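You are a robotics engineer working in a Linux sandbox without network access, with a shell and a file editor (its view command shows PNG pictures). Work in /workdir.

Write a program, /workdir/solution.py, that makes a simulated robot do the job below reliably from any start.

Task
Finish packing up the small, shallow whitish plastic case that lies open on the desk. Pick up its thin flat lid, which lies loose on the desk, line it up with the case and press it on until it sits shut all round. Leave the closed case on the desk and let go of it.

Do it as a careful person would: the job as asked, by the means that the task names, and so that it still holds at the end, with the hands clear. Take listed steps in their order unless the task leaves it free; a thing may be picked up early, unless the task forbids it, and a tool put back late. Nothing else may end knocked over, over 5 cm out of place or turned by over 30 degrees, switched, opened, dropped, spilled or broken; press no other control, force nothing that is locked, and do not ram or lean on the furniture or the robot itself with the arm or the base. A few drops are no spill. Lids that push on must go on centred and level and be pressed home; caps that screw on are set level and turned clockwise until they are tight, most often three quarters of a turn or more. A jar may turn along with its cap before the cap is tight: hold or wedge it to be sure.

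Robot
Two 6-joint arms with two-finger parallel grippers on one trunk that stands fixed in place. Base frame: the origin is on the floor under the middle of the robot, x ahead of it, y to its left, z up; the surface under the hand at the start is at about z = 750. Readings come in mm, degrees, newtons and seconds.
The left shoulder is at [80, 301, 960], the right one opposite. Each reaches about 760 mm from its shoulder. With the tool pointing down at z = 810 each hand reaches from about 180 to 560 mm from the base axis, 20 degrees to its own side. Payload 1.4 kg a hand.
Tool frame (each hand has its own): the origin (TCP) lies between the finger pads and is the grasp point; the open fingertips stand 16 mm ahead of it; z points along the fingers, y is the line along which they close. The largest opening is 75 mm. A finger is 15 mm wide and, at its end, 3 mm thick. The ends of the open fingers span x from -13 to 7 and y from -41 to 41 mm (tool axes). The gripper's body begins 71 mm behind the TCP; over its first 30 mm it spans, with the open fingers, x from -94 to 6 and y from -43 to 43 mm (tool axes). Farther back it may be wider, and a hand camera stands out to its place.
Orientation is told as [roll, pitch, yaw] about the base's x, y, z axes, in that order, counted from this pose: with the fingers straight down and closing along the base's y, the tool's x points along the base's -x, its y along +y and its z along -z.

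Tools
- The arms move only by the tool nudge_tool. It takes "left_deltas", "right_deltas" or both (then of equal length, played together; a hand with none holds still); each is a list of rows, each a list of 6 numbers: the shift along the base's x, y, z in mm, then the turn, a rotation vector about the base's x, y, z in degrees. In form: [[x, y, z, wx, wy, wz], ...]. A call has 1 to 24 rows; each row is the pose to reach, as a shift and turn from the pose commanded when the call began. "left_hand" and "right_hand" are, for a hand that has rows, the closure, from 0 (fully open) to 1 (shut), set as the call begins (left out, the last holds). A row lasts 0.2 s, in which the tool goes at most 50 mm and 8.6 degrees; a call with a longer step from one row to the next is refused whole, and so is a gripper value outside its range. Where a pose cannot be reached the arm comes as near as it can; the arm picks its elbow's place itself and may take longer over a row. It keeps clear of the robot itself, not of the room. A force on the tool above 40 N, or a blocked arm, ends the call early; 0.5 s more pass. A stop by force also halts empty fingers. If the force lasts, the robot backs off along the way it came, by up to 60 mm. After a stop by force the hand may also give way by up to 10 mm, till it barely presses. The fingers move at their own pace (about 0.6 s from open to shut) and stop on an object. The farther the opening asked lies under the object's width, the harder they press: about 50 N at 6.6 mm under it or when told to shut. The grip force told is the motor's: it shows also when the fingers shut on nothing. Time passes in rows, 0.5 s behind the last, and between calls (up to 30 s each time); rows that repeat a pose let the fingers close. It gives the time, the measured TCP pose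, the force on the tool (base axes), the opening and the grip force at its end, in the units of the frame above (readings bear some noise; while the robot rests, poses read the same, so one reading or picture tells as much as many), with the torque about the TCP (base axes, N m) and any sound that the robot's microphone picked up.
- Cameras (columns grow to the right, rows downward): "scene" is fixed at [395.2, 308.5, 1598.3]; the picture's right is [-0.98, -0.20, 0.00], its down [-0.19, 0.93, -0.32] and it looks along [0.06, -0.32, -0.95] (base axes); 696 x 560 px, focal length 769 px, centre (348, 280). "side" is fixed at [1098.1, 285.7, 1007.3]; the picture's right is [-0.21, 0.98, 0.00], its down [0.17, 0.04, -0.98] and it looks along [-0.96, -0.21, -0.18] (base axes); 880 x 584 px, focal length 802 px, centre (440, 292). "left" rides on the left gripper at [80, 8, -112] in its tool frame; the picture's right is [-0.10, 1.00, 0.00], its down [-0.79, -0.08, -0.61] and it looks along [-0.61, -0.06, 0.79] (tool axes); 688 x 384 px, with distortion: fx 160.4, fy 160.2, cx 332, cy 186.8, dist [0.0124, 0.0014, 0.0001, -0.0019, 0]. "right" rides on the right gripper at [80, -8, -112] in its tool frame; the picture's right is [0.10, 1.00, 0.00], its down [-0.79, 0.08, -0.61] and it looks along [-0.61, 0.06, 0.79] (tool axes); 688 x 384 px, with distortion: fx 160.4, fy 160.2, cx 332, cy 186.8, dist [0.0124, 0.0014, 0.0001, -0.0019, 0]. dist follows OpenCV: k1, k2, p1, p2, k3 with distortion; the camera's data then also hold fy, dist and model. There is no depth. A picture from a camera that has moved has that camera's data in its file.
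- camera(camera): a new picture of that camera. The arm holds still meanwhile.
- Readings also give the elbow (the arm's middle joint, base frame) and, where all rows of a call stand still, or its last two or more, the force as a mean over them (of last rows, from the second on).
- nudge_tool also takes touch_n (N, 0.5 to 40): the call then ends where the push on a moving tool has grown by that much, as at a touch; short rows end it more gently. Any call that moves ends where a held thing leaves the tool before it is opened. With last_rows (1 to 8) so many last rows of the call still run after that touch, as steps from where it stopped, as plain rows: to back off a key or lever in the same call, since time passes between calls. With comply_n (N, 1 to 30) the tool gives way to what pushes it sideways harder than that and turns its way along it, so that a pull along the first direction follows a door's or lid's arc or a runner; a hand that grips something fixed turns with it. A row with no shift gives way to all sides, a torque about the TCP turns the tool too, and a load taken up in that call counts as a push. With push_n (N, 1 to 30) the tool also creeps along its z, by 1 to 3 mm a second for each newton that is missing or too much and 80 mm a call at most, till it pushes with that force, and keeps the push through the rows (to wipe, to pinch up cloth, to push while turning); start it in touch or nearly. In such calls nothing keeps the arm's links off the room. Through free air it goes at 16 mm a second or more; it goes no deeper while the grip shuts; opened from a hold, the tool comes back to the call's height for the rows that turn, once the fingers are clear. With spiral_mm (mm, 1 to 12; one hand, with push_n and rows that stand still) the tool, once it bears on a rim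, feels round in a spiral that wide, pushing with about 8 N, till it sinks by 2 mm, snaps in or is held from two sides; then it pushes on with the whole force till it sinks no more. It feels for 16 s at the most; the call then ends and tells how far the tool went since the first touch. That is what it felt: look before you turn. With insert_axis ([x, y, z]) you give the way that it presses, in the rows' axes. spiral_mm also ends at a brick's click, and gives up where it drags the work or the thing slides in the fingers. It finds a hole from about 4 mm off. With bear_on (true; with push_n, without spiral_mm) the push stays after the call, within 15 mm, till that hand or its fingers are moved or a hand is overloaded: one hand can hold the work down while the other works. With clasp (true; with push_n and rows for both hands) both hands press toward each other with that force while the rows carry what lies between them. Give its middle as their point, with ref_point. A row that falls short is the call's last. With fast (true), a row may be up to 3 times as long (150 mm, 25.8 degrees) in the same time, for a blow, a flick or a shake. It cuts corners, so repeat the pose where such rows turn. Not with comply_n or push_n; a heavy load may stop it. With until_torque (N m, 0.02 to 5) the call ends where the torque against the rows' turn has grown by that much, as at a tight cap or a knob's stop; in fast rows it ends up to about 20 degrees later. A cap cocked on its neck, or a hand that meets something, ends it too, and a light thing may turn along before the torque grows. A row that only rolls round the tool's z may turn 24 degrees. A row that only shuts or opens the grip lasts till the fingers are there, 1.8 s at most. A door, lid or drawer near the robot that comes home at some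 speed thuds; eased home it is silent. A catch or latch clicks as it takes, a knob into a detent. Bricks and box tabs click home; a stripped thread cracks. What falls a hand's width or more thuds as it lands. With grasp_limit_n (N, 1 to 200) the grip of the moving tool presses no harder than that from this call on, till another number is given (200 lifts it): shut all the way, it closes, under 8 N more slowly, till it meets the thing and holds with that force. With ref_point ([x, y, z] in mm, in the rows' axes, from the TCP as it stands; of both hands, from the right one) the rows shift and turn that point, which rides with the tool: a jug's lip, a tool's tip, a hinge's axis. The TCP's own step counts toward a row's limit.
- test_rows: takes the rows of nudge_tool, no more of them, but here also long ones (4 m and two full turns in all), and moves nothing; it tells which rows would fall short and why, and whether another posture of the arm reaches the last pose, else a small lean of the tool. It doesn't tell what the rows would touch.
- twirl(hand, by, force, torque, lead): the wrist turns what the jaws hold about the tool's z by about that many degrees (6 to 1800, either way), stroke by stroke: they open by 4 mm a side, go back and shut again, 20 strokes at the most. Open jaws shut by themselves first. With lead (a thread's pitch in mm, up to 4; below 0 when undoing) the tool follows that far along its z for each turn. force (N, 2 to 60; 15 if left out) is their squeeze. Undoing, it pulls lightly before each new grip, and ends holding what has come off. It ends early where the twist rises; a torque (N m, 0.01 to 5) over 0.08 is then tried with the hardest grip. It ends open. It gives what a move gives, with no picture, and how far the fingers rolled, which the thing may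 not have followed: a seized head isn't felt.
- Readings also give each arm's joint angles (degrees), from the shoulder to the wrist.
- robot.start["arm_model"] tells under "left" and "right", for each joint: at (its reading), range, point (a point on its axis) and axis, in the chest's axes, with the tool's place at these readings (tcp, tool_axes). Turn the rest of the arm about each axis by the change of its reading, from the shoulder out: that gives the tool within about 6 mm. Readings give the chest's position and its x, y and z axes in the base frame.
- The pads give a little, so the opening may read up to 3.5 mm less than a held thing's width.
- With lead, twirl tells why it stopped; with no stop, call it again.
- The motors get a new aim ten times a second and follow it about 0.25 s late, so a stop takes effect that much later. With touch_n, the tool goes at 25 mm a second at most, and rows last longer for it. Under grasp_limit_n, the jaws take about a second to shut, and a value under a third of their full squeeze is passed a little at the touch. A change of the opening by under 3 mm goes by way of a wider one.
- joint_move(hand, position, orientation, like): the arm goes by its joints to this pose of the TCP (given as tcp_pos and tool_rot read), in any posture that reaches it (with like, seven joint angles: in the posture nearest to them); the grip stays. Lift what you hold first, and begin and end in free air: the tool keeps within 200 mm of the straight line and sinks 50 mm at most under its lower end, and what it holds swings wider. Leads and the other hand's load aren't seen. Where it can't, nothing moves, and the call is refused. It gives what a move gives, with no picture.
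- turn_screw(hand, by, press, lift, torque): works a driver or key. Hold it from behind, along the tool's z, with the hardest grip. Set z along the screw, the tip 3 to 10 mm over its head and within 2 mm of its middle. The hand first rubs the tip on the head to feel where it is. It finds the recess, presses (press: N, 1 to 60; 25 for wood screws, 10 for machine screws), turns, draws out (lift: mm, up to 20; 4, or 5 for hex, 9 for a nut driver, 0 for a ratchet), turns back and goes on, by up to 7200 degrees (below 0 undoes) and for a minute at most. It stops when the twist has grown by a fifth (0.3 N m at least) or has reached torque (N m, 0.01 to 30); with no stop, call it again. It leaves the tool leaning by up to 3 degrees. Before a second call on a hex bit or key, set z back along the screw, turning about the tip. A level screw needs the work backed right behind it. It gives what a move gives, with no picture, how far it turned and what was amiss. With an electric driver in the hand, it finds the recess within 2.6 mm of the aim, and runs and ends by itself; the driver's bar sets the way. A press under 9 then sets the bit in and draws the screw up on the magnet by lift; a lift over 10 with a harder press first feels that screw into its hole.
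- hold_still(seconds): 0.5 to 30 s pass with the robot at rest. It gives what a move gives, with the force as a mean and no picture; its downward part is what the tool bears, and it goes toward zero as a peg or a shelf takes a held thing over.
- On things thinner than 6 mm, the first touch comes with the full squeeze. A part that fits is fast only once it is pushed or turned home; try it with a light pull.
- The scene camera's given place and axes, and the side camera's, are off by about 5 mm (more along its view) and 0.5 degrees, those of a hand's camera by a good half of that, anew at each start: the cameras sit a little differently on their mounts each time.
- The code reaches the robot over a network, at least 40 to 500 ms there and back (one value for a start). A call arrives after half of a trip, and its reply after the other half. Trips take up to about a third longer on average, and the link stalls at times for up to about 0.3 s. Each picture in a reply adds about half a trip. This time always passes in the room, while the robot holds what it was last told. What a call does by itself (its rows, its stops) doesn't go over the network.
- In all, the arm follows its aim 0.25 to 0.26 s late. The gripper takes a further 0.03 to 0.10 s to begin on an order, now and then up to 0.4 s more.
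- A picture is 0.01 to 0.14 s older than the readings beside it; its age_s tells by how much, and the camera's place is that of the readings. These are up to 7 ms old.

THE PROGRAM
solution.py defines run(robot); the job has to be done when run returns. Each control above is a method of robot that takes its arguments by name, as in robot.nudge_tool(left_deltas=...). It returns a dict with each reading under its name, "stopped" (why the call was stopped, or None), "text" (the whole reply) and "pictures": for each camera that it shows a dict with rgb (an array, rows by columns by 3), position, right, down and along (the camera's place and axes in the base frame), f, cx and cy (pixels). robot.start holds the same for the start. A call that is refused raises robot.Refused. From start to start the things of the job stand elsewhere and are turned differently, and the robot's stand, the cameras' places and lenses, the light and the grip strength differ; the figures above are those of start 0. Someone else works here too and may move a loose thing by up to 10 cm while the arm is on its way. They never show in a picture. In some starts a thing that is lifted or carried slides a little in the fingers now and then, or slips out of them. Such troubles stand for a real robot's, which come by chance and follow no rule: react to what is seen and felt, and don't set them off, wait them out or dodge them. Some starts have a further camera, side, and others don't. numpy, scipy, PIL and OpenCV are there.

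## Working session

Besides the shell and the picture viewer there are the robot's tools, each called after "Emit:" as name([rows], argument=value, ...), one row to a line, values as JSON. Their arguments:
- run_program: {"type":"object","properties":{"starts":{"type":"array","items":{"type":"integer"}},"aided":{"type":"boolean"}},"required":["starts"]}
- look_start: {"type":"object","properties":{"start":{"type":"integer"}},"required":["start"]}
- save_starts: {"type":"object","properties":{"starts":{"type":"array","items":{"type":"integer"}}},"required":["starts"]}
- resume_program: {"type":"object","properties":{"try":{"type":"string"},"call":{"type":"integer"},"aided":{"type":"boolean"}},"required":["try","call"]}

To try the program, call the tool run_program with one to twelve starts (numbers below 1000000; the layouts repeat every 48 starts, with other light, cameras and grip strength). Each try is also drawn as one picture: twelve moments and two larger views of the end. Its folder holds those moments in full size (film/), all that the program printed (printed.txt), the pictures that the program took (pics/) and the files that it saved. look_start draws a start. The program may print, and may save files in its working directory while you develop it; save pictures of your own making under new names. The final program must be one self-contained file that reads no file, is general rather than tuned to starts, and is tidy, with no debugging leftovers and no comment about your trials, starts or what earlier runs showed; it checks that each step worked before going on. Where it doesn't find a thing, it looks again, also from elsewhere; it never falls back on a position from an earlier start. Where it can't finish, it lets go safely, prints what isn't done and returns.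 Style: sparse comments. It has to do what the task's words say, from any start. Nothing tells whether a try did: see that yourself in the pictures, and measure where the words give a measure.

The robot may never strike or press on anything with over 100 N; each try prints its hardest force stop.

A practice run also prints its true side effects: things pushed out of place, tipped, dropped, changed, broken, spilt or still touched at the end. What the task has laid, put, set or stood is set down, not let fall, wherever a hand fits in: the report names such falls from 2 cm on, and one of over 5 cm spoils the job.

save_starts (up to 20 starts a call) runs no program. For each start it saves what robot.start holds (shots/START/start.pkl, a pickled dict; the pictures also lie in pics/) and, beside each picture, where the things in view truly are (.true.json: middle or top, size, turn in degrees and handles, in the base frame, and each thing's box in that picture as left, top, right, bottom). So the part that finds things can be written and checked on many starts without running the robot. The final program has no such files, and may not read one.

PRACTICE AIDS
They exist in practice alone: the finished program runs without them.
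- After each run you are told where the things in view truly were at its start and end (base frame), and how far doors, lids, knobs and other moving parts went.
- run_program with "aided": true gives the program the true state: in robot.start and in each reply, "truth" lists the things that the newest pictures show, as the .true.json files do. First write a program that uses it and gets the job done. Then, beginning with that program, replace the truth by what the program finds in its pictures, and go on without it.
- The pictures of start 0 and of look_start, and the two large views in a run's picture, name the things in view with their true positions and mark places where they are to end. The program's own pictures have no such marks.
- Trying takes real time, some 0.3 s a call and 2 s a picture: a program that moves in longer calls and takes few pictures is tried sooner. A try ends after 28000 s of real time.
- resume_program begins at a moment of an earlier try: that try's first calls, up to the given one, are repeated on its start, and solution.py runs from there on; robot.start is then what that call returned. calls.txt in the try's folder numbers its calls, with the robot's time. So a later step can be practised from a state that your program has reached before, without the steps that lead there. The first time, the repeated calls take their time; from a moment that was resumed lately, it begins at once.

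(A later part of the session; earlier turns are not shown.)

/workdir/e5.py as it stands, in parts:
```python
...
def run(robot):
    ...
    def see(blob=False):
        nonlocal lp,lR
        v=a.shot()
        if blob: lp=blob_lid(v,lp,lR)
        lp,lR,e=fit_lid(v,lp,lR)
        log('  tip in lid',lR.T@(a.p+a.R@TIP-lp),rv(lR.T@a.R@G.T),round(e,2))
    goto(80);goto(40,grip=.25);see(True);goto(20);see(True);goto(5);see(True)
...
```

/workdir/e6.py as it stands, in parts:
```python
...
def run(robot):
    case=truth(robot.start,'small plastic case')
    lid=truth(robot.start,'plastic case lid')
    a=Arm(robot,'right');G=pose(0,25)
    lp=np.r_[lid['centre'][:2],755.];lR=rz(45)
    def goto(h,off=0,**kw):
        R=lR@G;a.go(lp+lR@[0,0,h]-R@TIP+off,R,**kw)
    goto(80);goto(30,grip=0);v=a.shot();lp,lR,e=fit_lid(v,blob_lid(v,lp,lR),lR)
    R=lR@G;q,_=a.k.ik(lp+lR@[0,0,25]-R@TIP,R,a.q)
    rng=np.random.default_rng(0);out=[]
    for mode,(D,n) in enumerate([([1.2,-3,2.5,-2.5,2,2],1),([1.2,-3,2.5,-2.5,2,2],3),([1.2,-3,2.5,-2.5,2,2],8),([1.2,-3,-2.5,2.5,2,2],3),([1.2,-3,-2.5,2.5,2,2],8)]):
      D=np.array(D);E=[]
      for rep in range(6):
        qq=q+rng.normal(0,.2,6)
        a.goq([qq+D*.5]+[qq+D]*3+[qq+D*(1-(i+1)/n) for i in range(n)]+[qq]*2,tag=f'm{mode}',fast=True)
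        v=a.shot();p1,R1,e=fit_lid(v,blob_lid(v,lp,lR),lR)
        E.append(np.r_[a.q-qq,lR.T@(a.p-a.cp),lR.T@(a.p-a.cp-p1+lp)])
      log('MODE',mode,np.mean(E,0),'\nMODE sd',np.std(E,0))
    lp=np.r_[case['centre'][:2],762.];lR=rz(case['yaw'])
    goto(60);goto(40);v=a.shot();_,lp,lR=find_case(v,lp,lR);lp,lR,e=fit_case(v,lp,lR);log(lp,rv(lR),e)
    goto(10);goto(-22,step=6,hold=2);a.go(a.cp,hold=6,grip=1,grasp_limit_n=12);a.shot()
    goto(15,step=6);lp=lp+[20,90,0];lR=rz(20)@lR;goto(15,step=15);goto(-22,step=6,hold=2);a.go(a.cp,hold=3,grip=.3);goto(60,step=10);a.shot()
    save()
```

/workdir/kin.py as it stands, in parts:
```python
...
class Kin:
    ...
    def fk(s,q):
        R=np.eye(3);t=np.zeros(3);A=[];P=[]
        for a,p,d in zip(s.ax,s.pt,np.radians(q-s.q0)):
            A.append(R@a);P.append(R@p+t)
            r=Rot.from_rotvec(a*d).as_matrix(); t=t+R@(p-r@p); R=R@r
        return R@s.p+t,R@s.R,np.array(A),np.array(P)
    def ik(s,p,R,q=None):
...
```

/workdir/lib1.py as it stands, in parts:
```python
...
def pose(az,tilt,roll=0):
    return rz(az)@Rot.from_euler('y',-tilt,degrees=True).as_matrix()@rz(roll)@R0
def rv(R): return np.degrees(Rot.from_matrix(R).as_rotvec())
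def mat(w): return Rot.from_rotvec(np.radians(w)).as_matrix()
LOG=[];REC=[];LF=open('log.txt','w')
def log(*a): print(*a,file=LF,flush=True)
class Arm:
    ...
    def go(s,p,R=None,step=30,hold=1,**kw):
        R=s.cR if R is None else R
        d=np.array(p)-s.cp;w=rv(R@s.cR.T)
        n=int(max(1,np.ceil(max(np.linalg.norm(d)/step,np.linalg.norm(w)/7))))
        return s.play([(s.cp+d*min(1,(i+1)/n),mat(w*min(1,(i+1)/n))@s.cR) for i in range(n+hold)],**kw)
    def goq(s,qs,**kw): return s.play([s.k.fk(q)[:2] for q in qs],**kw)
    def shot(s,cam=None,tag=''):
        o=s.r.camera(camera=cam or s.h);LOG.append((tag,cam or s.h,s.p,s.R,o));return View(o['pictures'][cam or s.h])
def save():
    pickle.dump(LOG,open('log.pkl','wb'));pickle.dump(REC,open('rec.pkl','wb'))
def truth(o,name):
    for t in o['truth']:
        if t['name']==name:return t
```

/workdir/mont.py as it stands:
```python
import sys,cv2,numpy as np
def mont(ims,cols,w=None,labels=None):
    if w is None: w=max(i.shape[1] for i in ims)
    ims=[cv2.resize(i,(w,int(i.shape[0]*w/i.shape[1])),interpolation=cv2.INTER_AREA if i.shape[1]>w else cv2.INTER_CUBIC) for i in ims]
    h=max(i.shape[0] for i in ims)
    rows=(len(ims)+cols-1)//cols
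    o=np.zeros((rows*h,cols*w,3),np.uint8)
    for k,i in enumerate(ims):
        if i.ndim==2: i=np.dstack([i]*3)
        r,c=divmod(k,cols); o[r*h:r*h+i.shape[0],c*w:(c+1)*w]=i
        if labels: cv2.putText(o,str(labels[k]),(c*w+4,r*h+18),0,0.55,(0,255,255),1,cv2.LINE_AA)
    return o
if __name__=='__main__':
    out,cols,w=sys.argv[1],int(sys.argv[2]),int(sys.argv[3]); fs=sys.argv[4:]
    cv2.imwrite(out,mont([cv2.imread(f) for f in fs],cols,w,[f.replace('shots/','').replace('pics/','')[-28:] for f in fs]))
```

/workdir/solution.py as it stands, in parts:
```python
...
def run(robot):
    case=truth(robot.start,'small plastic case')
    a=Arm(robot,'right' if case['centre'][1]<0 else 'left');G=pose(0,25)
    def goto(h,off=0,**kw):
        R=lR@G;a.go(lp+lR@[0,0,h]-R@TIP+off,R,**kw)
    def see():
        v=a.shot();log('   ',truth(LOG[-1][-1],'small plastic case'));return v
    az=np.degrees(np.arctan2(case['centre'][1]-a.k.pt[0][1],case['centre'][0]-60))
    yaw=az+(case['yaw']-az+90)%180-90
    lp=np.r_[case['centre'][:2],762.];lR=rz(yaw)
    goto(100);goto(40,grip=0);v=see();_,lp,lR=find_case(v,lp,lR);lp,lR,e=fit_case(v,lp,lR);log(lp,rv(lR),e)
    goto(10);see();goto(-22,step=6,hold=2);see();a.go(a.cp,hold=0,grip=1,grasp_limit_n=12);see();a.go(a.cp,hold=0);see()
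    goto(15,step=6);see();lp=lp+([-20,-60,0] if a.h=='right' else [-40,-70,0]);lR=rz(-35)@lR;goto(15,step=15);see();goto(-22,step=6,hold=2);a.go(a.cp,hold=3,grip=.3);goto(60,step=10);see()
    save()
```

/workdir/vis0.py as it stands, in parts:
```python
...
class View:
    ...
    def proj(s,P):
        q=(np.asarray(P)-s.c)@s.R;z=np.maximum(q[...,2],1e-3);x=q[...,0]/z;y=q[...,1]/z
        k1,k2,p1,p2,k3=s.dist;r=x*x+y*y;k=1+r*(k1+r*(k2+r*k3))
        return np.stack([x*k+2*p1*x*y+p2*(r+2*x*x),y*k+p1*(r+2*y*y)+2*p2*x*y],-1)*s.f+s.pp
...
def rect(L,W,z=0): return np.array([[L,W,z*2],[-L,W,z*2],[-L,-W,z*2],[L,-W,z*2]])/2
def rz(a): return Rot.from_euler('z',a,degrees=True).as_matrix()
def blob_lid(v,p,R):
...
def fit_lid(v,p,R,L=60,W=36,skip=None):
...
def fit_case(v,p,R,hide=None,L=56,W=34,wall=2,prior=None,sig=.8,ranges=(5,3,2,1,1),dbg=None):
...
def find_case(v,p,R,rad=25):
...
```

View /workdir/v/c.png

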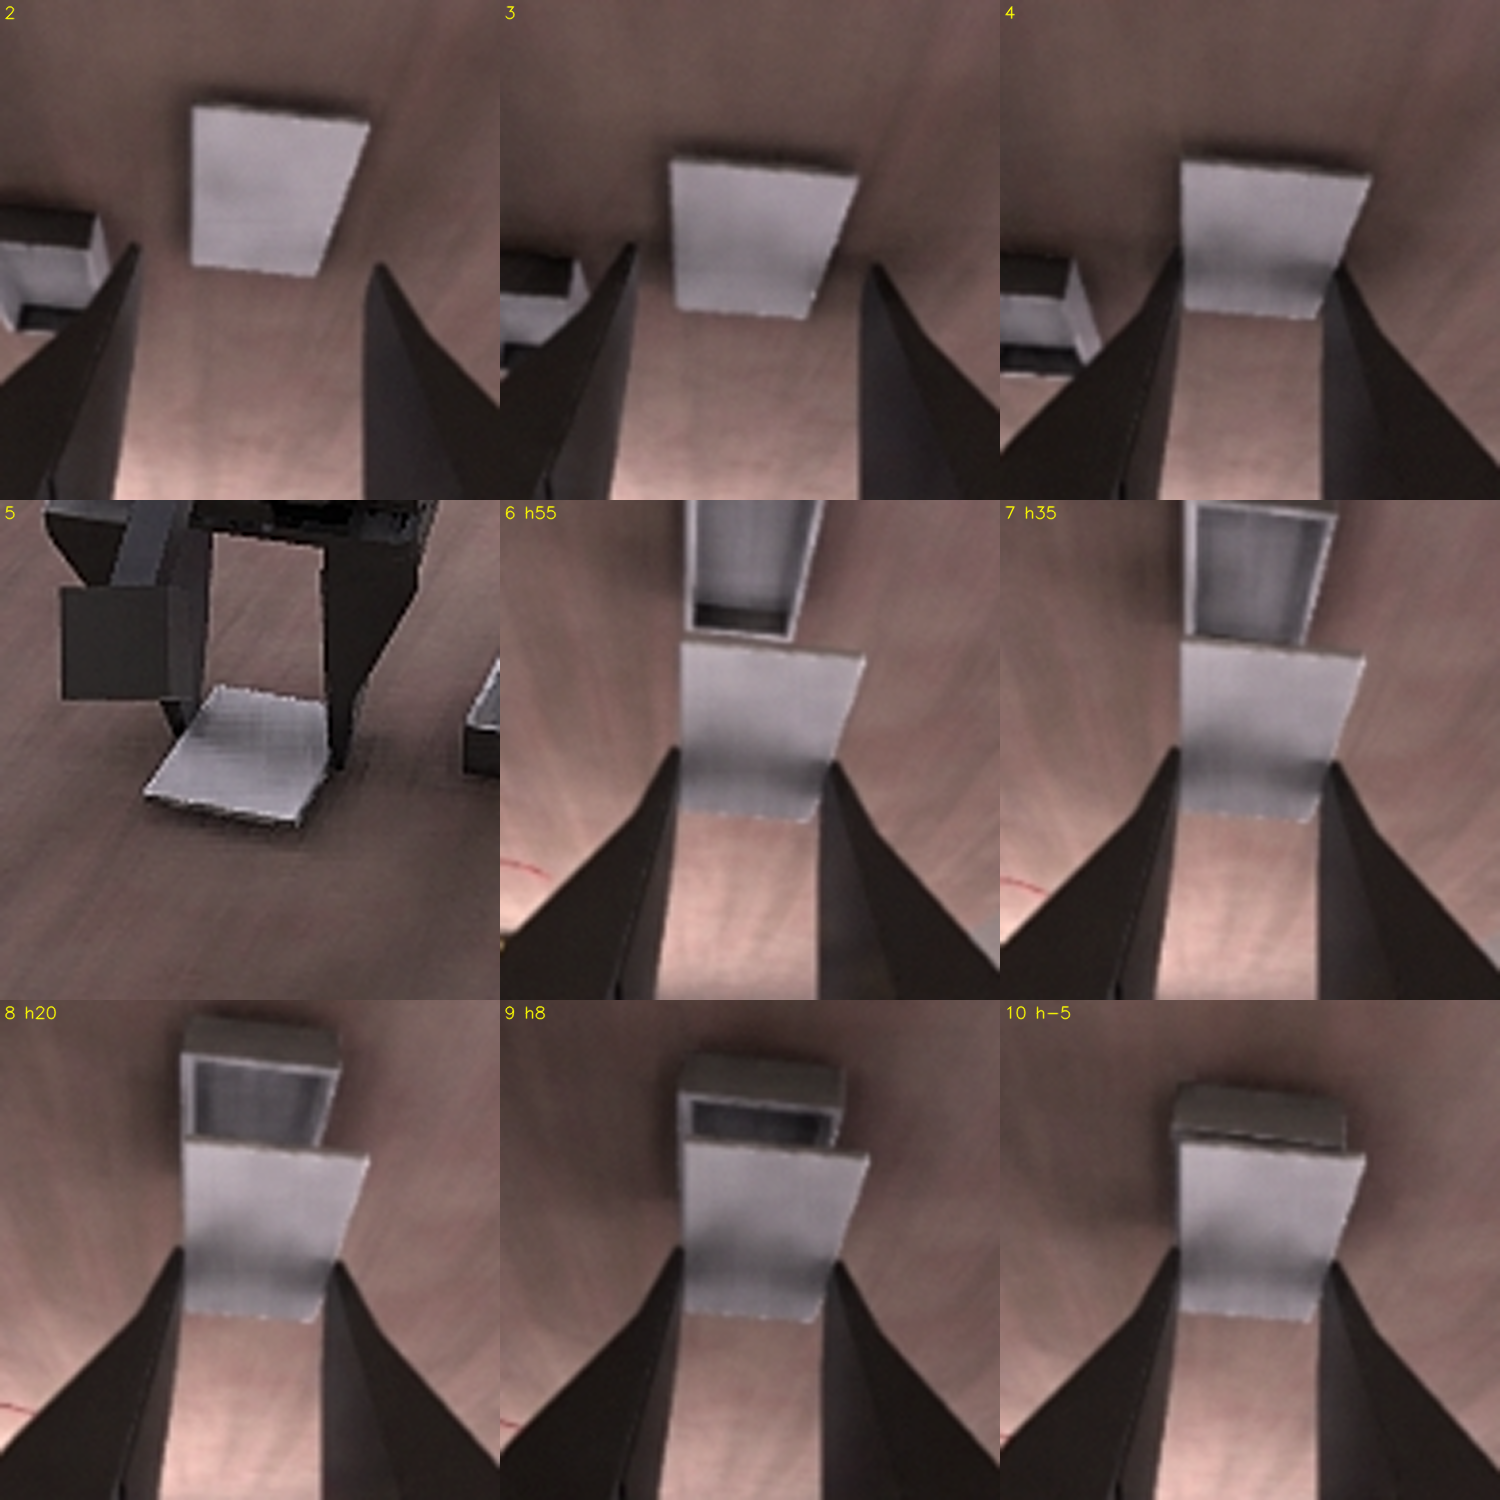

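```bash
cd /workdir && cat > e8.py <<'EOF'
TIP=np.array([5,0,16.])
D=np.array([1.2,-3,2.5,-2.5,2,2]);LAG=np.array([.25,-.85,.57,-.45,.37,.41]);KQ=np.array([80,80,80,10,10,10.])
def level(R):
    n=R[:,2];ax=np.cross(n,[0,0,1]);return Rot.from_rotvec(ax/max(1e-9,np.linalg.norm(ax))*np.arccos(min(1,n[2]))).as_matrix()
def run(robot):
    case=truth(robot.start,'small plastic case')
    lid=truth(robot.start,'plastic case lid')
    a=Arm(robot,'right');G=pose(0,24)
    lp=np.r_[lid['centre'][:2],755.];lR=rz(45)
    def goto(h,off=0,**kw):
        R=lR@G;a.go(lp+lR@[0,0,h]-R@TIP+off,R,**kw)
    def see(blob=False):
        nonlocal lp,lR
        v=a.shot()
        if blob: lp=blob_lid(v,lp,lR)
        lp,lR,e=fit_lid(v,lp,lR)
        log('  tip in lid',lR.T@(a.p+a.R@TIP-lp),rv(lR.T@a.R@G.T),round(e,2))
    goto(80);goto(40,grip=.25);see(True);goto(20);see(True);goto(5);see(True)
    off=(a.cp-a.p)*[1,1,0]
    goto(-15,off,step=5,hold=2);see()
    a.go(a.cp,hold=0,grip=1,grasp_limit_n=25);see()
    Lp,LR=a.R.T@(lp-a.p),a.R.T@lR
    def inhand(v):
        nonlocal Lp,LR
        p,R,e=fit_lid(v,a.p+a.R@Lp,a.R@LR,skip=lambda P:(P[:,0]<8)&(P[:,0]>-22)&False)
        Lp,LR=a.R.T@(p-a.p),a.R.T@R;log('  inhand',Lp,rv(LR@G),round(e,2));return p,R
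    goto(40,off,step=8);inhand(a.shot())
    cp=np.r_[case['centre'][:2],762.];cR=rz(case['yaw'])
    R=cR@LR.T;a.go(cp+[0,0,60]-R@Lp,R,step=15);v=a.shot();inhand(v)
    sc,cp,cR=find_case(v,cp,cR);cp,cR,e=fit_case(v,cp,cR);log('case',sc,cp,rv(cR),e)
    lag=LAG.copy()
    def landing():
        # tool pose (as read) that puts the plug's bottom on the rim level, centred
        E=level(cR);R=cR@LR.T
        return a.p+E@(cp-a.p)+[0,0,5]-E@R@Lp,R
    for it in range(10):
        p,R=landing();ql,e=a.k.ik(p,R,a.q)
        _,_,A,P=a.k.fk(ql);dz=np.cross(A[1],p-P[1])[2]*np.pi/180
        gap=22 if it==0 else 11
        qh=ql.copy();qh[1]+=gap/dz
        if it>1:
            qe=a.q.copy();qe[1]=ql[1]
            for _ in range(3): qe[1]+=(p[2]-a.k.fk(qe)[0][2])/dz
            pe,Re,_,_=a.k.fk(qe);err=cR.T@(pe+Re@Lp-p-R@Lp);ang=rv(cR.T@Re@R.T@cR)
            log('  predicted',err,ang,'gap',a.p[2]-p[2])
            if abs(err[0])<.45 and abs(err[1])<.35 and abs(ang[2])<.7:break
        qq=qh-lag
        if it==0:a.go(*a.k.fk(qq+D)[:2])
        a.goq([qq+D*.5]+[qq+D]*3+[qq+D*(1-(i+1)/3) for i in range(3)]+[qq]*2,tag=f'hover{it}',fast=True)
        lag+=(a.q-qq-lag)/(it+2)
        v=a.shot(tag=f'hover{it}');p1,R1=inhand(v)
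        hide=[cv2.convexHull(v.proj(np.r_[rect(60,36),rect(60,36,-2),rect(50,28,-5)]@R1.T+p1).astype(np.float32))[:,0]]
        cp,cR,e=fit_case(v,cp,cR,hide=hide,prior=np.array([5,5,5,.3,.3,.5]));log('case',cp,rv(cR),round(e,2))
    q0=a.q.copy();z0=p[2];base=q0-lag*.5;base[1]=a.qc[1]
    def rep(tag):
        log('   ',tag,'rel',cR.T@(a.p+a.R@Lp-p-R@Lp),'dz',round((a.p+a.R@Lp-p-R@Lp)[2],2))
    for h in (5,2,0,-2,-4,-7):
        q=base.copy();q[1]=qe[1]+h/dz-lag[1];a.goq([(a.qc+q)/2,q,q],tag=f'h{h}');rep(h)
    a.shot(tag='landed');a.shot('side');log(LOG[-1][-1]['truth'][:2])
    q1=a.q.copy();pp,_,A,P=a.k.fk(q1);J=np.cross(A,pp+a.R@TIP-P)/1000
    for F in (3,6,10,15,20,25,30,10,2):
        q=q1+np.degrees(J@[0,0,-F]/KQ);q[1]+=.8
        qc=a.qc.copy();o=a.goq([qc+(q-qc)*min(1,(i+1)/5) for i in range(7)],tag=f'F{F}');rep(F)
        if F in (10,20,30):inhand(a.shot(tag=f'F{F}'));a.shot('side');log(LOG[-1][-1]['truth'][:2])
        if o['stopped']:break
    log(o['text'])
    P0,R0_=a.p.copy(),a.R.copy()
    a.go(P0+[0,0,30],R0_,step=5);a.shot(tag='lift');a.shot('side');log(LOG[-1][-1]['truth'][:2])
    a.go(P0+[0,0,-15],R0_,step=5);a.go(a.cp,hold=2,grip=.3);a.go(P0+[0,0,40],R0_,step=8);a.shot(tag='end');a.shot('side')
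    save()
EOF
cat lib1.py e8.py > solution.py
```

```text
(no output)
```

Emit:
run_program(starts=[11], aided=true)

```text
start 11: the program crashed; ended at 69 s after 58 calls; force stops 0; side effects: card box is still touched; card box/cap is still touched; picture: runs/011_start11/film.png
truly, at the start (base frame, mm): small plastic case middle [547.0, -62.0, 756.0], turned 45.0 degrees; plastic case lid middle [474.0, -49.0, 752.0], turned -135.0 degrees; pen middle [573.0, -219.0, 755.0], turned -65.0 degrees; stubby screwdriver middle [629.0, -148.0, 766.0], turned -25.0 degrees
truly, at the end (base frame, mm): small plastic case middle [549.0, -60.0, 756.0], turned 45.0 degrees; plastic case lid middle [552.0, -61.0, 765.0], turned -135.0 degrees; stubby screwdriver middle [629.0, -148.0, 766.0], turned -25.0 degrees; pen middle [573.0, -219.0, 755.0], turned -65.0 degrees; right alt key middle [752.0, -220.0, 775.0], slid to -0.0 (shut 0.0, open 4.0); function key middle [738.0, -239.0, 775.0], slid to -0.0 (shut 0.0, open 4.0); menu key middle [723.0, -258.0, 775.0], slid to -0.0 (shut 0.0, open 4.0); space key middle [796.0, -164.0, 775.0], slid to -0.0 (shut 0.0, open 4.0); right control key middle [709.0, -276.0, 775.0], slid to -0.0 (shut 0.0, open 4.0); full stop key middle [766.0, -234.0, 775.0], slid to -0.0 (shut 0.0, open 4.0); comma key middle [778.0, -219.0, 775.0], slid to -0.0 (shut 0.0, open 4.0); slash key middle [754.0, -249.0, 775.0], slid to -0.0 (shut 0.0, open 4.0); m key middle [789.0, -204.0, 775.0], slid to -0.0 (shut 0.0, open 4.0); n key middle [801.0, -189.0, 775.0], slid to -0.0 (shut 0.0, open 4.0); b key middle [813.0, -174.0, 775.0], slid to -0.0 (shut 0.0, open 4.0); v key middle [824.0, -159.0, 775.0],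 slid to -0.0 (shut 0.0, open 4.0)
truly, parts that move: menu key slides from 0 (shut) to 4 (open) mm: -0 at the start, -0 to -0 on the way, -0 at the end; right control key slides from 0 (shut) to 4 (open) mm: -0 at the start, -0 to -0 on the way, -0 at the end; function key slides from 0 (shut) to 4 (open) mm: -0 at the start, -0 to -0 on the way, -0 at the end; right alt key slides from 0 (shut) to 4 (open) mm: -0 at the start, -0 to -0 on the way, -0 at the end; right shift key slides from 0 (shut) to 4 (open) mm: -0 at the start, -0 to -0 on the way, -0 at the end; slash key slides from 0 (shut) to 4 (open) mm: -0 at the start, -0 to -0 on the way, -0 at the end; space key slides from 0 (shut) to 4 (open) mm: -0 at the start, -0 to -0 on the way, -0 at the end; full stop key slides from 0 (shut) to 4 (open) mm: -0 at the start, -0 to -0 on the way, -0 at the end
Traceback (most recent call last):
  File "solution.py", line 108, in run
    a.go(P0+[0,0,30],R0_,step=5);a.shot(tag='lift');a.shot('side');log(LOG[-1][-1]['truth'][:2])
    ~~~~^^^^^^^^^^^^^^^^^^^^^^^^
  File "solution.py", line 32, in go
    return s.play([(s.cp+d*min(1,(i+1)/n),mat(w*min(1,(i+1)/n))@s.cR) for i in range(n+hold)],**kw)
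           ~~~~~~^^^^^^^^^^^^^^^^^^^^^^^^^^^^^^^^^^^^^^^^^^^^^^^^^^^^^^^^^^^^^^^^^^^^^^^^^^^^^^^^^^
  File "solution.py", line 24, in play
    o=s.r.nudge_tool(**a,**kw);s.take(o);s.cp,s.cR=poses[-1];s.qc=s.k.ik(s.cp,s.cR,s.q)[0]
Refused: the rows must be a list of 1 to 24 entries
```

```bash
cd /workdir && sed -n '12,200p' runs/011_start11/log.txt | cut -c1-200 | sed 's/  */ /g'; ls runs/011_start11 runs/011_start11/pics | head -60
```

```text
 t 14.1 p [461.8 -39.8 802. ] err [-4.1 -3.2 -9.3] dq [-0.2 0.55 1.14 -0.77 -0.41 -0.06] F [ 0.6 -0.1 -1.6] op 35.2 23.0 
 inhand [ 7.81 2.28 10.74] [ 0.18 1.1 -1.13] 0.21
 t 16.6 p [550.1 -63.5 839.8] err [-0.4 -1.5 4.8] dq [-0.05 -1.44 1.75 -1.04 0.25 0.01] F [-7. -3.6 -0.6] op 35.2 22.8 
 inhand [ 6.82 2.65 11.25] [ 0.3 -0.78 -0.79] 0.48
case 0.88863087 [547.8 -56.89 762.61] [-1.8 0.32 43.2 ] 0.05190811067286744
 t 18.3 p [560.1 -48.5 821.4] err [ 2.1 -3.2 6.5] dq [-0.46 -1.05 0.68 -0.29 -0.29 -0.18] F [-2.2 -1.3 1.8] op 35.2 22.7 
hover0 t 20.7 p [555.9 -53.3 802.4] err [-0.5 1. 4.7] dq [ 0.17 -1.36 1.72 -1.21 0.31 0.52] F [-5.05 -1.73 0.37] op 35.2 23.3 
 inhand [ 8.01 2.52 10.59] [ 0.04 1.05 -1.25] 0.25
case [547.58 -54.29 761.66] [-1.78 0.34 43.51] 0.09
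hover1 t 23.6 p [554.9 -50. 792.4] err [0.4 3. 6.7] dq [ 0.36 -0.75 0.03 0.08 0.39 0.29] F [-6.7 -2.2 0.68] op 35.2 22.9 
 inhand [ 8.21 2.39 10.38] [-0.01 1.19 -1.2 ] 0.22
case [547.31 -54.14 761.57] [-1.79 0.34 43.59] 0.13
 predicted [0.68 0.78 0.06] [0.07 0.48 0.19] gap 13.03171792649016
hover2 t 26.5 p [555.2 -50.7 791.4] err [1. 2.7 6.6] dq [ 0.31 -0.67 -0.09 0.09 0.41 0.29] F [-8.48 -3.73 0.87] op 35.2 22.8 
 inhand [ 8.36 2.03 10.71] [-0.03 1.23 -1.2 ] 0.22
case [547.22 -54.7 762.14] [-1.77 0.36 43.59] 0.11
 predicted [ 1.59 -0.11 0.03] [-0.09 0.12 0.14] gap 11.090490445130513
hover3 t 29.4 p [553.9 -53.1 792.1] err [0.2 0.8 6.6] dq [ 0.1 -1.32 1.21 -0.76 0.21 0.35] F [-3.73 -1.24 1.11] op 35.2 23.3 
 inhand [ 8.14 2.31 10.27] [ 0.02 1.24 -1.19] 0.26
case [548.02 -53.27 760.82] [-1.74 0.37 43.42] 0.11
 predicted [-3.34 -0.88 -0.07] [0.09 0.09 0.07] gap 13.497079053514994
hover4 t 32.2 p [555.8 -50.7 789.6] err [1.1 1.7 6. ] dq [ 0.22 -0.65 0.01 0.01 0.42 0.27] F [-5.86 -2.29 0.83] op 35.2 22.5 
 inhand [ 8.44 1.99 10.02] [ 0.05 1.14 -1.24] 0.3
case [548.22 -52.97 760.49] [-1.74 0.36 43.4 ] 0.02
 predicted [-0.41 -1.02 -0.03] [-0.11 0.08 0.08] gap 11.484330899465022
hover5 t 35.0 p [556.1 -49. 789.6] err [1.3 2.7 6.5] dq [ 0.29 -0.75 0.13 -0.19 0.39 0.21] F [-6.23 -2.71 0.84] op 35.2 23.1 
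 inhand [ 8.31 2.29 10.42] [ 0.13 1.12 -1.17] 0.3
case [546.33 -55.24 763.46] [-1.71 0.38 43.34] 0.05
 predicted [5.37 0.39 0.07] [-0.3 -0.37 0.13] gap 8.324609622107118
hover6 t 37.9 p [554.8 -52.2 794.4] err [2. 2.4 8.1] dq [ 0.24 -0.88 0.03 -0.11 0.5 0.51] F [-7.19 -3.03 1.11] op 35.2 22.9 
 inhand [ 8.11 2.51 10.53] [ 0.19 1.23 -1.16] 0.23
case [547.99 -53.22 760.22] [-1.71 0.37 43.36] 0.01
 predicted [-2.88 -0.48 -0.03] [ 0.02 0.47 -0.26] gap 16.20618068160195
hover7 t 40.8 p [554.7 -51.2 788. ] err [0.5 1.5 5.1] dq [ 0.23 -0.93 0.78 -0.61 0.44 0.34] F [-8.6 -3.58 0.66] op 35.2 23.1 
 inhand [ 8.31 2.42 10.42] [ 0.37 1.24 -1.27] 0.38
case [548.35 -52.26 759.73] [-1.71 0.37 43.36] 0.08
 predicted [-1.43 -0.66 -0.05] [-0.3 -0.03 -0.01] gap 10.331357259909623
hover8 t 43.6 p [556.9 -50.7 789.9] err [2.1 1. 7.4] dq [ 0.08 -0.84 0.1 -0.08 0.33 0.28] F [-4.22 -1.68 1.05] op 34.8 22.5 
 inhand [ 8.48 2.05 10.29] [ 0.1 1.28 -0.55] 0.28
case [547.52 -53.69 761.64] [-1.71 0.37 43.58] 0.14
 predicted [ 1.93 -1.66 0. ] [ 0.53 -0.08 -0.84] gap 10.367822672119473
hover9 t 46.5 p [555.1 -52.1 789.5] err [1.5 0.3 5.2] dq [ 0.04 -0.75 0.38 -0.3 0.23 -0.02] F [-8.08 -3.25 1.37] op 34.8 22.3 
 inhand [ 8.08 2.4 10.19] [ 0.08 1.27 -0.55] 0.31
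case [547.73 -53.18 760.84] [-1.71 0.37 43.57] 0.04
h5 t 48.1 p [554.6 -53.6 780.3] err [4.7 1.7 9.3] dq [-0.03 -0.93 -0.04 -0.42 0.13 0.22] F [2.8 1.1 2.1] op 34.8 22.1 
 5 rel [ 1.55 -3.4 0.68] dz 0.74
h2 t 49.3 p [554.4 -53.5 780.1] err [ 5.4 2.2 12. ] dq [-0. -1.17 -0.18 -0.27 0.17 0.23] F [-1. -0.3 2.1] op 34.8 22.0 
 2 rel [ 1.46 -3.19 0.49] dz 0.55
h0 t 50.5 p [554.5 -53.2 779.8] err [ 6.2 2.9 13.7] dq [ 0.01 -1.41 -0.05 -0.48 0.15 0.26] F [2.7 0.5 4.4] op 34.8 22.3 
 0 rel [ 1.76 -3.03 0.19] dz 0.24
h-2 t 51.7 p [554.4 -53.1 779.6] err [ 6.7 3.3 15.5] dq [ 0. -1.48 -0.32 -0.23 0.08 0.24] F [3.7 2.5 4.4] op 34.8 22.4 
 -2 rel [ 1.74 -2.87 0.01] dz 0.05
h-4 t 52.9 p [554.5 -53.3 779.4] err [ 7.5 3.4 17.3] dq [-0.01 -1.92 0.23 -0.77 0.11 0.25] F [3.2 2.2 4.7] op 34.8 22.6 
 -4 rel [ 1.72 -3.1 -0.21] dz -0.17
h-7 t 54.1 p [554.4 -53.3 779.3] err [ 8.4 3.9 20.2] dq [ 0.01 -2.16 0.06 -0.59 0.14 0.26] F [-3.4 0. 4.8] op 34.8 22.7 
 -7 rel [ 1.63 -3.02 -0.31] dz -0.26
[{'name': 'small plastic case', 'centre': [548.0, -61.0, 756.0], 'size': [56.0, 34.0, 12.0], 'yaw': 45.0, 'tilt': 0, 'foot_top_z': [750.0, 762.0]}, {'name': 'plastic case lid', 'centre': [551.0, -62.0
F3 t 56.4 p [554.2 -53.2 779.2] err [12.8 6.7 22.1] dq [ 0.02 -1.87 -0.82 -0.88 -0.09 -0.1 ] F [4.96 2.38 5.13] op 34.8 22.8 
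 3 rel [ 1.53 -2.82 -0.4 ] dz -0.35
F6 t 58.4 p [553.5 -52.6 778.5] err [23.2 13. 35.5] dq [ 0.13 -2.96 -1.45 -1.94 -0.11 -0.04] F [-3.76 -1.59 7.37] op 34.8 22.2 
 6 rel [ 1.43 -1.88 -1.07] dz -1.05
F10 t 60.3 p [552.8 -52.5 777.4] err [37.8 20.9 52.3] dq [ 0.15 -4.44 -2.18 -3.43 -0.25 0.04] F [-3.6 -1.96 10.77] op 34.8 22.5 
 10 rel [ 0.99 -1.28 -2.16] dz -2.14
 inhand [8.29 2.67 9.91] [ 0.15 1.41 -0.55] 0.2
[{'name': 'small plastic case', 'centre': [548.0, -61.0, 756.0], 'size': [56.0, 34.0, 12.0], 'yaw': 45.0, 'tilt': 0, 'foot_top_z': [750.0, 762.0]}, {'name': 'plastic case lid', 'centre': [551.0, -62.0
F15 t 62.8 p [552. -53.5 776.1] err [56.9 30.1 71.6] dq [ 0.09 -5.97 -3.83 -4.49 -0.44 -0.02] F [-2.5 -1.22 16.2 ] op 34.8 22.4 
 15 rel [-0.37 -1.38 -3.45] dz -3.4
F20 t 64.9 p [549.5 -54.8 773.6] err [75.2 39.3 87.8] dq [ 0.05 -8.11 -3.97 -6.65 -0.67 -0.03] F [ 0.27 0.15 20.42] op 34.8 22.2 
 20 rel [-3.1 -0.5 -5.94] dz -5.88
 inhand [ 8.67 2.44 10.32] [ 0.49 1.65 -0.74] 0.21
[{'name': 'small plastic case', 'centre': [548.0, -61.0, 756.0], 'size': [56.0, 34.0, 12.0], 'yaw': 45.0, 'tilt': 0, 'foot_top_z': [750.0, 762.0]}, {'name': 'plastic case lid', 'centre': [551.0, -62.0
F25 t 67.2 p [548.2 -55.7 771.4] err [ 95.3 49.3 102.4] dq [-0.14 -9.97 -4.69 -8.57 -1.4 -0.18] F [ 1.37 0.87 25.08] op 34.8 22.6 
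 25 rel [-4.66 -0.08 -8.13] dz -8.05
F30 t 68.9 p [554.9 -52.2 778.9] err [123.9 63.9 124.8] dq [ -0.27 -12.63 -5.59 -11.85 -2.03 -0.15] F [-2. -2.3 4.1] op 34.8 22.1 stopped in row 6 (right hand): the arm was blocked (hand on some
 30 rel [ 2.96 -2.39 -0.7 ] dz -0.69
 inhand [8.02 2.38 9.62] [ 1.67 2.01 -0.98] 0.22
[{'name': 'small plastic case', 'centre': [549.0, -60.0, 756.0], 'size': [56.0, 34.0, 12.0], 'yaw': 45.0, 'tilt': 0, 'foot_top_z': [750.0, 762.0]}, {'name': 'plastic case lid', 'centre': [552.0, -61.0
time: 68.9
left_tcp_pos: [263.0, 74.9, 979.2]
left_tool_rot: [0.2, -0.3, -0.1]
left_force: [-0.3, 0.6, -0.1]
left_ft_torque: [-0.01, 0.04, 0.02]
left_opening: 75.0
left_grip_force: 0.1
left_joint angles: [42.5, 13.5, 0.0, 89.6, 76.8, 90.3, 42.4]
left_elbow: [122.7, 245.0, 1216.6]
right_tcp_pos: [554.9, -52.2, 778.9]
right_tool_rot: [-0.4, -25.7, 43.5]
right_force: [-2.0, -2.3, 4.1]
right_ft_torque: [0.0, 0.01, 0.03]
right_opening: 34.8
right_grip_force: 22.1
right_joint angles: [25.7, 60.7, 0.0, 60.2, 34.4, 82.8, -16.1]
right_elbow: [283.2, -190.3, 1089.7]
right joints allow a turn about the tool's z of: [140.0, -100.0]
chest position: [-0.3, -0.2, 960.1]
chest axes: [[1.0, 0.0, 0.0001], [0.0, 1.0, 0.0], [-0.0001, 0.0, 1.0]]
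stops so far: 1
stopped in row 6 (right hand): the arm was blocked (hand on something outside); the commanded pose is now the measured one
runs/011_start11:
calls.txt
film
film.png
log.txt
pics
printed.txt
solution.py

runs/011_start11/pics:
000_left.json
000_left.png
000_right.json
000_right.png
000_scene.json
000_scene.png
000_side.json
000_side.png
003_right.json
003_right.png
006_right.json
006_right.png
008_right.json
008_right.png
010_right.json
010_right.png
013_right.json
013_right.png
015_right.json
015_right.png
017_right.json
017_right.png
021_right.json
021_right.png
024_right.json
024_right.png
026_right.json
026_right.png
029_right.json
029_right.png
031_right.json
031_right.png
034_right.json
034_right.png
036_right.json
036_right.png
039_right.json
039_right.png
041_right.json
041_right.png
044_right.json
044_right.png
052_right.json
052_right.png
053_side.json
053_side.png
058_right.json
058_right.png
059_side.json
059_side.png
```

```bash
cd /workdir
python3 - <<'EOF'
s=open('/workdir/e8.py').read()
i=s.index("    lag=LAG.copy()")
s=s[:i]+'''    E=level(cR);C=a.p+E@(cp-a.p);CR=E@cR
    def tool(off,w):
        R=cR@mat(w)@LR.T;return C+CR@off-E@R@Lp,R
    def rep(tag,side=False):
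        v=a.shot(tag=tag);p1,R1=inhand(v);T=LOG[-1][-1]['truth']
        if side:a.shot('side',tag);T=LOG[-1][-1]['truth']
        t={x['name']:x for x in T};l=t['plastic case lid'];c=t.get('small plastic case',l)
        log('   ',tag,'est',CR.T@(a.p+E@a.R@Lp-C),rv(cR.T@a.R@LR),'TRUE case',c['centre'],c['yaw'],'lid',l['centre'],l['yaw'],l['tilt'],'rel',rz(-c['yaw'])@(np.array(l['centre'])-c['centre']))
    W=np.array([3.,5,0])
    O=np.array([-3.,3,0])
    p,R=tool(O+[0,0,35],W);a.go(p,R,step=10)
    p,R=tool(O+[0,0,12],W);a.go(p,R,step=8);rep('hover')
    corr=(p-a.p)*[1,1,0];a.go(p+corr+[0,0,-4],R,step=8);rep('hover2')
    corr+=(p-a.p)*[1,1,0]
    p,R=tool(O+[0,0,-8],W);a.go(p+corr,R,step=4);rep('land',True)
    for k in (1,2,3):
        p,R=tool(O+[4*k,-4*k,-8],W);a.go(p+corr,R,step=2);rep(f'slide{k}',True)
    p,R=tool(O+[12,-12,-10],W*0);a.go(p+corr,R,step=1,hold=3);rep('level',True)
    q1=a.q.copy();pp,_,A,P=a.k.fk(q1);J=np.cross(A,pp+a.R@TIP-P)/1000
    for F in (6,10,15,20,25,10,2):
        q=q1+np.degrees(J@[0,0,-F]/KQ);q[1]+=.8
        qc=a.qc.copy();o=a.goq([qc+(q-qc)*min(1,(i+1)/5) for i in range(7)],tag=f'F{F}')
        if F in (10,25,2):rep(f'F{F}',True)
        if o['stopped']:a.cp,a.cR=a.p,a.R;break
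    P0,R0_=a.p.copy(),a.R.copy()
    a.go(P0+[0,0,30],R0_,step=8);rep('lift',True)
    a.go(P0+[0,0,-15],R0_,step=5);a.go(a.cp,hold=2,grip=.3);a.go(P0+[0,0,40],R0_,step=8);a.shot(tag='end');a.shot('side')
    save()
'''
open('/workdir/e9.py','w').write(s)
EOF
cat lib1.py e9.py > solution.py
```

```text
(no output)
```

Emit:
run_program(starts=[11], aided=true)

```text
start 11: the program ran to its end; ended at 57 s after 58 calls; force stops 0; side effects: none; picture: runs/012_start11/film.png
truly, at the start (base frame, mm): small plastic case middle [547.0, -62.0, 756.0], turned 45.0 degrees; plastic case lid middle [474.0, -49.0, 752.0], turned -135.0 degrees; pen middle [573.0, -219.0, 755.0], turned -65.0 degrees; stubby screwdriver middle [629.0, -148.0, 766.0], turned -25.0 degrees
truly, at the end (base frame, mm): small plastic case middle [557.0, -59.0, 756.0], turned 43.0 degrees; plastic case lid middle [557.0, -59.0, 763.0], turned -135.0 degrees; stubby screwdriver middle [629.0, -148.0, 766.0], turned -25.0 degrees; pen middle [573.0, -219.0, 755.0], turned -65.0 degrees; right alt key middle [752.0, -220.0, 775.0], slid to -0.0 (shut 0.0, open 4.0); function key middle [738.0, -239.0, 775.0], slid to -0.0 (shut 0.0, open 4.0); menu key middle [723.0, -258.0, 775.0], slid to -0.0 (shut 0.0, open 4.0); space key middle [796.0, -164.0, 775.0], slid to -0.0 (shut 0.0, open 4.0); right control key middle [709.0, -276.0, 775.0], slid to -0.0 (shut 0.0, open 4.0); full stop key middle [766.0, -234.0, 775.0], slid to -0.0 (shut 0.0, open 4.0); comma key middle [778.0, -219.0, 775.0], slid to -0.0 (shut 0.0, open 4.0); slash key middle [754.0, -249.0, 775.0], slid to -0.0 (shut 0.0, open 4.0); m key middle [789.0, -204.0, 775.0], slid to -0.0 (shut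 0.0, open 4.0); n key middle [801.0, -189.0, 775.0], slid to -0.0 (shut 0.0, open 4.0); right shift key middle [732.0, -277.0, 776.0], slid to -0.0 (shut 0.0, open 4.0); b key middle [813.0, -174.0, 775.0], slid to -0.0 (shut 0.0, open 4.0)
truly, parts that move: menu key slides from 0 (shut) to 4 (open) mm: -0 at the start, -0 to -0 on the way, -0 at the end; function key slides from 0 (shut) to 4 (open) mm: -0 at the start, -0 to -0 on the way, -0 at the end; right control key slides from 0 (shut) to 4 (open) mm: -0 at the start, -0 to -0 on the way, -0 at the end; right alt key slides from 0 (shut) to 4 (open) mm: -0 at the start, -0 to -0 on the way, -0 at the end; right shift key slides from 0 (shut) to 4 (open) mm: -0 at the start, -0 to -0 on the way, -0 at the end; slash key slides from 0 (shut) to 4 (open) mm: -0 at the start, -0 to -0 on the way, -0 at the end; space key slides from 0 (shut) to 4 (open) mm: -0 at the start, -0 to -0 on the way, -0 at the end; full stop key slides from 0 (shut) to 4 (open) mm: -0 at the start, -0 to -0 on the way, -0 at the end
```

```bash
cd /workdir && sed -n '16,200p' runs/012_start11/log.txt | cut -c1-230 | sed 's/  */ /g' | grep -v inhand
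```

```text
case 0.8154874 [547.56 -57.79 762.85] [-2.68 0.53 43.35] 0.059661903798767214
 t 18.3 p [546.1 -51. 811.2] err [ 0.1 -0.7 1.4] dq [-0.19 -2.17 4.03 -2.14 -0.52 -0.42] F [ 5. 2.7 -0.6] op 35.1 22.3 
 t 19.7 p [544. -52.3 787.6] err [-2. -2. 0.8] dq [-0.19 -1.06 1.87 -0.45 -0.52 -0.37] F [5.9 3.7 1.4] op 35.1 22.1 
 hover est [-4.95 3.64 11.1 ] [-10.34 9.95 0.58] TRUE case [547.0, -61.0, 756.0] 45.0 lid [541.0, -65.0, 771.0] -136.0 16 rel [-7.07 1.41 15. ]
 t 21.0 p [547.3 -49.1 789.1] err [-0.8 -0.7 6.3] dq [-0.16 -3.08 4.76 -2.14 -0.57 -0.39] F [-6.1 -3.2 0.5] op 35.1 22.3 
 hover2 est [-0.58 3.61 12.76] [-11.43 9.36 0.5 ] TRUE case [547.0, -61.0, 756.0] 45.0 lid [545.0, -62.0, 773.0] -136.0 15 rel [-2.12 0.71 17. ]
 t 22.9 p [550.8 -50.6 780.8] err [ 2.5 3. 12.6] dq [ 0.19 -1.72 0.7 -0.3 0.08 0.04] F [4.3 1.1 3.9] op 35.1 21.8 
 land est [1.71 3.42 4.47] [3.27 2.89 0.15] TRUE case [547.0, -61.0, 756.0] 45.0 lid [546.0, -58.0, 766.0] -135.0 5 rel [ 1.41 2.83 10. ]
 t 25.1 p [556. -48.7 781. ] err [ 1.6 4.5 12.8] dq [ 0.13 -3.71 4.76 -2.66 -0.65 0.19] F [-6.8 -3.6 1.6] op 35.1 21.9 
 slide1 est [6.23 1.1 4.89] [1.95 3.31 0.29] TRUE case [552.0, -59.0, 756.0] 45.0 lid [551.0, -56.0, 766.0] -135.0 6 rel [ 1.41 2.83 10. ]
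 t 26.7 p [559. -48.1 780.8] err [-1.5 5.1 12.9] dq [ 0.66 -1.42 0. -0.35 0.49 0.32] F [-2.5 -0.2 1.9] op 35.1 22.3 
 slide2 est [ 8.7 -0.49 5.44] [2.34 3.84 0.53] TRUE case [555.0, -57.0, 756.0] 45.0 lid [555.0, -55.0, 766.0] -135.0 6 rel [ 1.41 1.41 10. ]
 t 28.6 p [563.3 -50.6 780.8] err [-2.8 2.7 13.6] dq [ 0.43 -2.66 2.37 -1.26 0.23 0.11] F [-0.4 0.4 2.8] op 35.1 21.9 
 slide3 est [10.34 -5.25 4.34] [ 2.92 2.78 -0.42] TRUE case [560.0, -58.0, 756.0] 42.0 lid [559.0, -58.0, 766.0] -136.0 5 rel [-0.74 0.67 10. ]
 t 30.9 p [565.6 -49. 780. ] err [ 0.9 4.4 13.2] dq [ 0.25 -2.41 2.04 -1.18 -0.28 0.44] F [7. 3.41 3.29] op 35.1 22.1 
 level est [14.97 -6.65 3.24] [ 0.35 -1.07 -0.07] TRUE case [562.0, -58.0, 756.0] 43.0 lid [562.0, -58.0, 764.0] -135.0 0 rel [0. 0. 8.]
F6 t 33.3 p [564.2 -48.7 778.4] err [21. 11.4 35.2] dq [ 0.08 -4.96 2.85 -5.06 -0.02 -0.06] F [ 0.05 -0.14 6.43] op 35.1 21.9 
F10 t 35.3 p [563. -48.1 776.5] err [34. 19. 51.6] dq [ 0.22 -6.73 2.86 -6.93 0.1 -0.07] F [-1.2 -0.8 10.03] op 35.1 21.7 
 F10 est [13.11 -4.24 0.47] [-0.28 -0.39 0.42] TRUE case [562.0, -58.0, 756.0] 43.0 lid [562.0, -58.0, 763.0] -135.0 0 rel [0. 0. 7.]
F15 t 37.9 p [562.4 -49.1 775.2] err [52. 27.2 71.6] dq [ 0.11 -7.94 0.46 -7.15 -0.08 -0.12] F [ 1.08 0.03 15.56] op 35.1 22.0 
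F20 t 39.9 p [559.9 -50. 772.5] err [68.9 35.8 88.6] dq [ 0.07 -9.94 -0.02 -8.7 -0.32 -0.18] F [ 0.94 0.51 20.46] op 35.1 21.8 
F25 t 41.9 p [557.9 -49.5 770.8] err [ 87. 46.3 104.9] dq [ 0.2 -12.01 -0.52 -10.44 -0.31 -0.14] F [ 1.72 0.62 24.54] op 35.1 21.9 
 F25 est [ 8.81 -1.48 -5.25] [0.44 0.79 0.34] TRUE case [562.0, -58.0, 756.0] 43.0 lid [562.0, -57.0, 763.0] -135.0 0 rel [0.68 0.73 7. ]
F10 t 44.4 p [562.7 -47.8 776.2] err [33.7 19.3 51.3] dq [ 0.18 -6.17 1.73 -5.97 -0.18 -0.06] F [ 0.03 -0.52 10.31] op 35.1 22.1 
 F10 est [13.69 -3.52 0.43] [-0.14 -0.25 0.28] TRUE case [562.0, -57.0, 756.0] 43.0 lid [562.0, -57.0, 763.0] -135.0 0 rel [0. 0. 7.]
F2 t 46.8 p [562.7 -48.4 778.4] err [ 5.9 5. 16. ] dq [ 0.22 -3.75 4.41 -4.15 0.16 0.1 ] F [-6.37 -3.08 2.43] op 35.1 21.7 
 F2 est [13.29 -4.29 2.39] [-0.54 -0.43 0.1 ] TRUE case [561.0, -58.0, 756.0] 43.0 lid [561.0, -58.0, 764.0] -135.0 1 rel [0. 0. 8.]
 t 49.3 p [554.5 -52.4 796.8] err [ -8.2 -4. -11.6] dq [ 0.14 -1.4 5.19 -2.87 0.44 0.01] F [ 2.7 -0.3 -1.9] op 35.1 22.0 
 lift est [ 4.34 -1.25 20.94] [-0.81 0.38 0.1 ] TRUE case [551.0, -62.0, 774.0] 43.0 lid [551.0, -62.0, 781.0] -135.0 2 rel [0. 0. 7.]
 t 52.3 p [560.6 -49.1 778.6] err [-2.1 -0.7 15.2] dq [ 0.16 -3.18 2.96 -0.64 0.45 0.07] F [4.9 2. 5.6] op 35.1 22.0 
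 t 54.2 p [560.4 -49.6 779.3] err [-2.3 -1.2 15.9] dq [ 0.12 -3.37 3.16 -0.65 0.44 0.03] F [0.79 0.37 0.35] op 51.8 0.0 
 t 56.4 p [555.2 -52.1 807.7] err [ -7.5 -3.7 -10.7] dq [ 0.13 -1.82 5.85 -3.42 0.41 -0.05] F [ 1.6 1. -1.1] op 51.8 0.1 
```

```bash
cd /workdir && python3 - <<'EOF'
import pickle,cv2,numpy as np
from vis0 import *
from mont import mont
L=pickle.load(open('runs/012_start11/log.pkl','rb'))
R=pickle.load(open('runs/012_start11/rec.pkl','rb'))
keys=set()
for r in R: keys|=set(r[3].keys())
print(keys)
ims=[];lab=[]
for i,(tag,cam,p,Rm,o) in enumerate(L):
    if tag in('land','level','F25','lift','end') or i==len(L)-1:
        v=View(o['pictures'][cam]);c=[t for t in o['truth'] if 'lid' in t['name']][0]['centre'];u=v.proj(np.array(c)-[0,0,3]);r=int(v.f[0]*45/((c-v.c)@v.R[:,2]))
        im=cv2.getRectSubPix(np.ascontiguousarray(v.rgb[...,::-1]),(2*r,2*r),tuple(map(float,u.round()+.5)));ims.append(np.clip(im*1.4,0,255).astype(np.uint8));lab.append(f'{i} {tag} {cam}')
cv2.imwrite('v/c.png',mont(ims,4,400,lab))
print(L[-1][-1]['truth'][:2])
for r in R:
    t=r[3]['text'].split('\n');x=[l for l in t if not l.startswith(('left','right','time','chest'))]
    if x:print(r[3]['time'],x)
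EOF
```

```text
{'right_force', "right joints allow a turn about the tool's z of", 'chest axes', 'left_joint angles', 'pictures', 'left_grip_force', 'left_mean force', 'right_mean force', 'left_ft_torque', 'stopped', 'right_opening', 'time', 'right_grip_force', 'right hand out of reach, approached as far as the arm can', 'right_tool_rot', 'right_tcp_pos', 'left_force', 'right_elbow', 'truth', 'left_tool_rot', 'text', 'left_elbow', 'chest position', 'right_ft_torque', 'right_joint angles', 'left_tcp_pos', 'left_opening', 'heard'}
[{'name': 'small plastic case', 'centre': [557.0, -59.0, 756.0], 'size': [56.0, 34.0, 12.0], 'yaw': 43.0, 'tilt': 0, 'foot_top_z': [750.0, 762.0]}, {'name': 'plastic case lid', 'centre': [557.0, -59.0, 763.0], 'size': [60.0, 36.0, 5.0], 'yaw': -135.0, 'tilt': 0, 'foot_top_z': [761.0, 766.0]}]
35.3 ['heard: snap']
```

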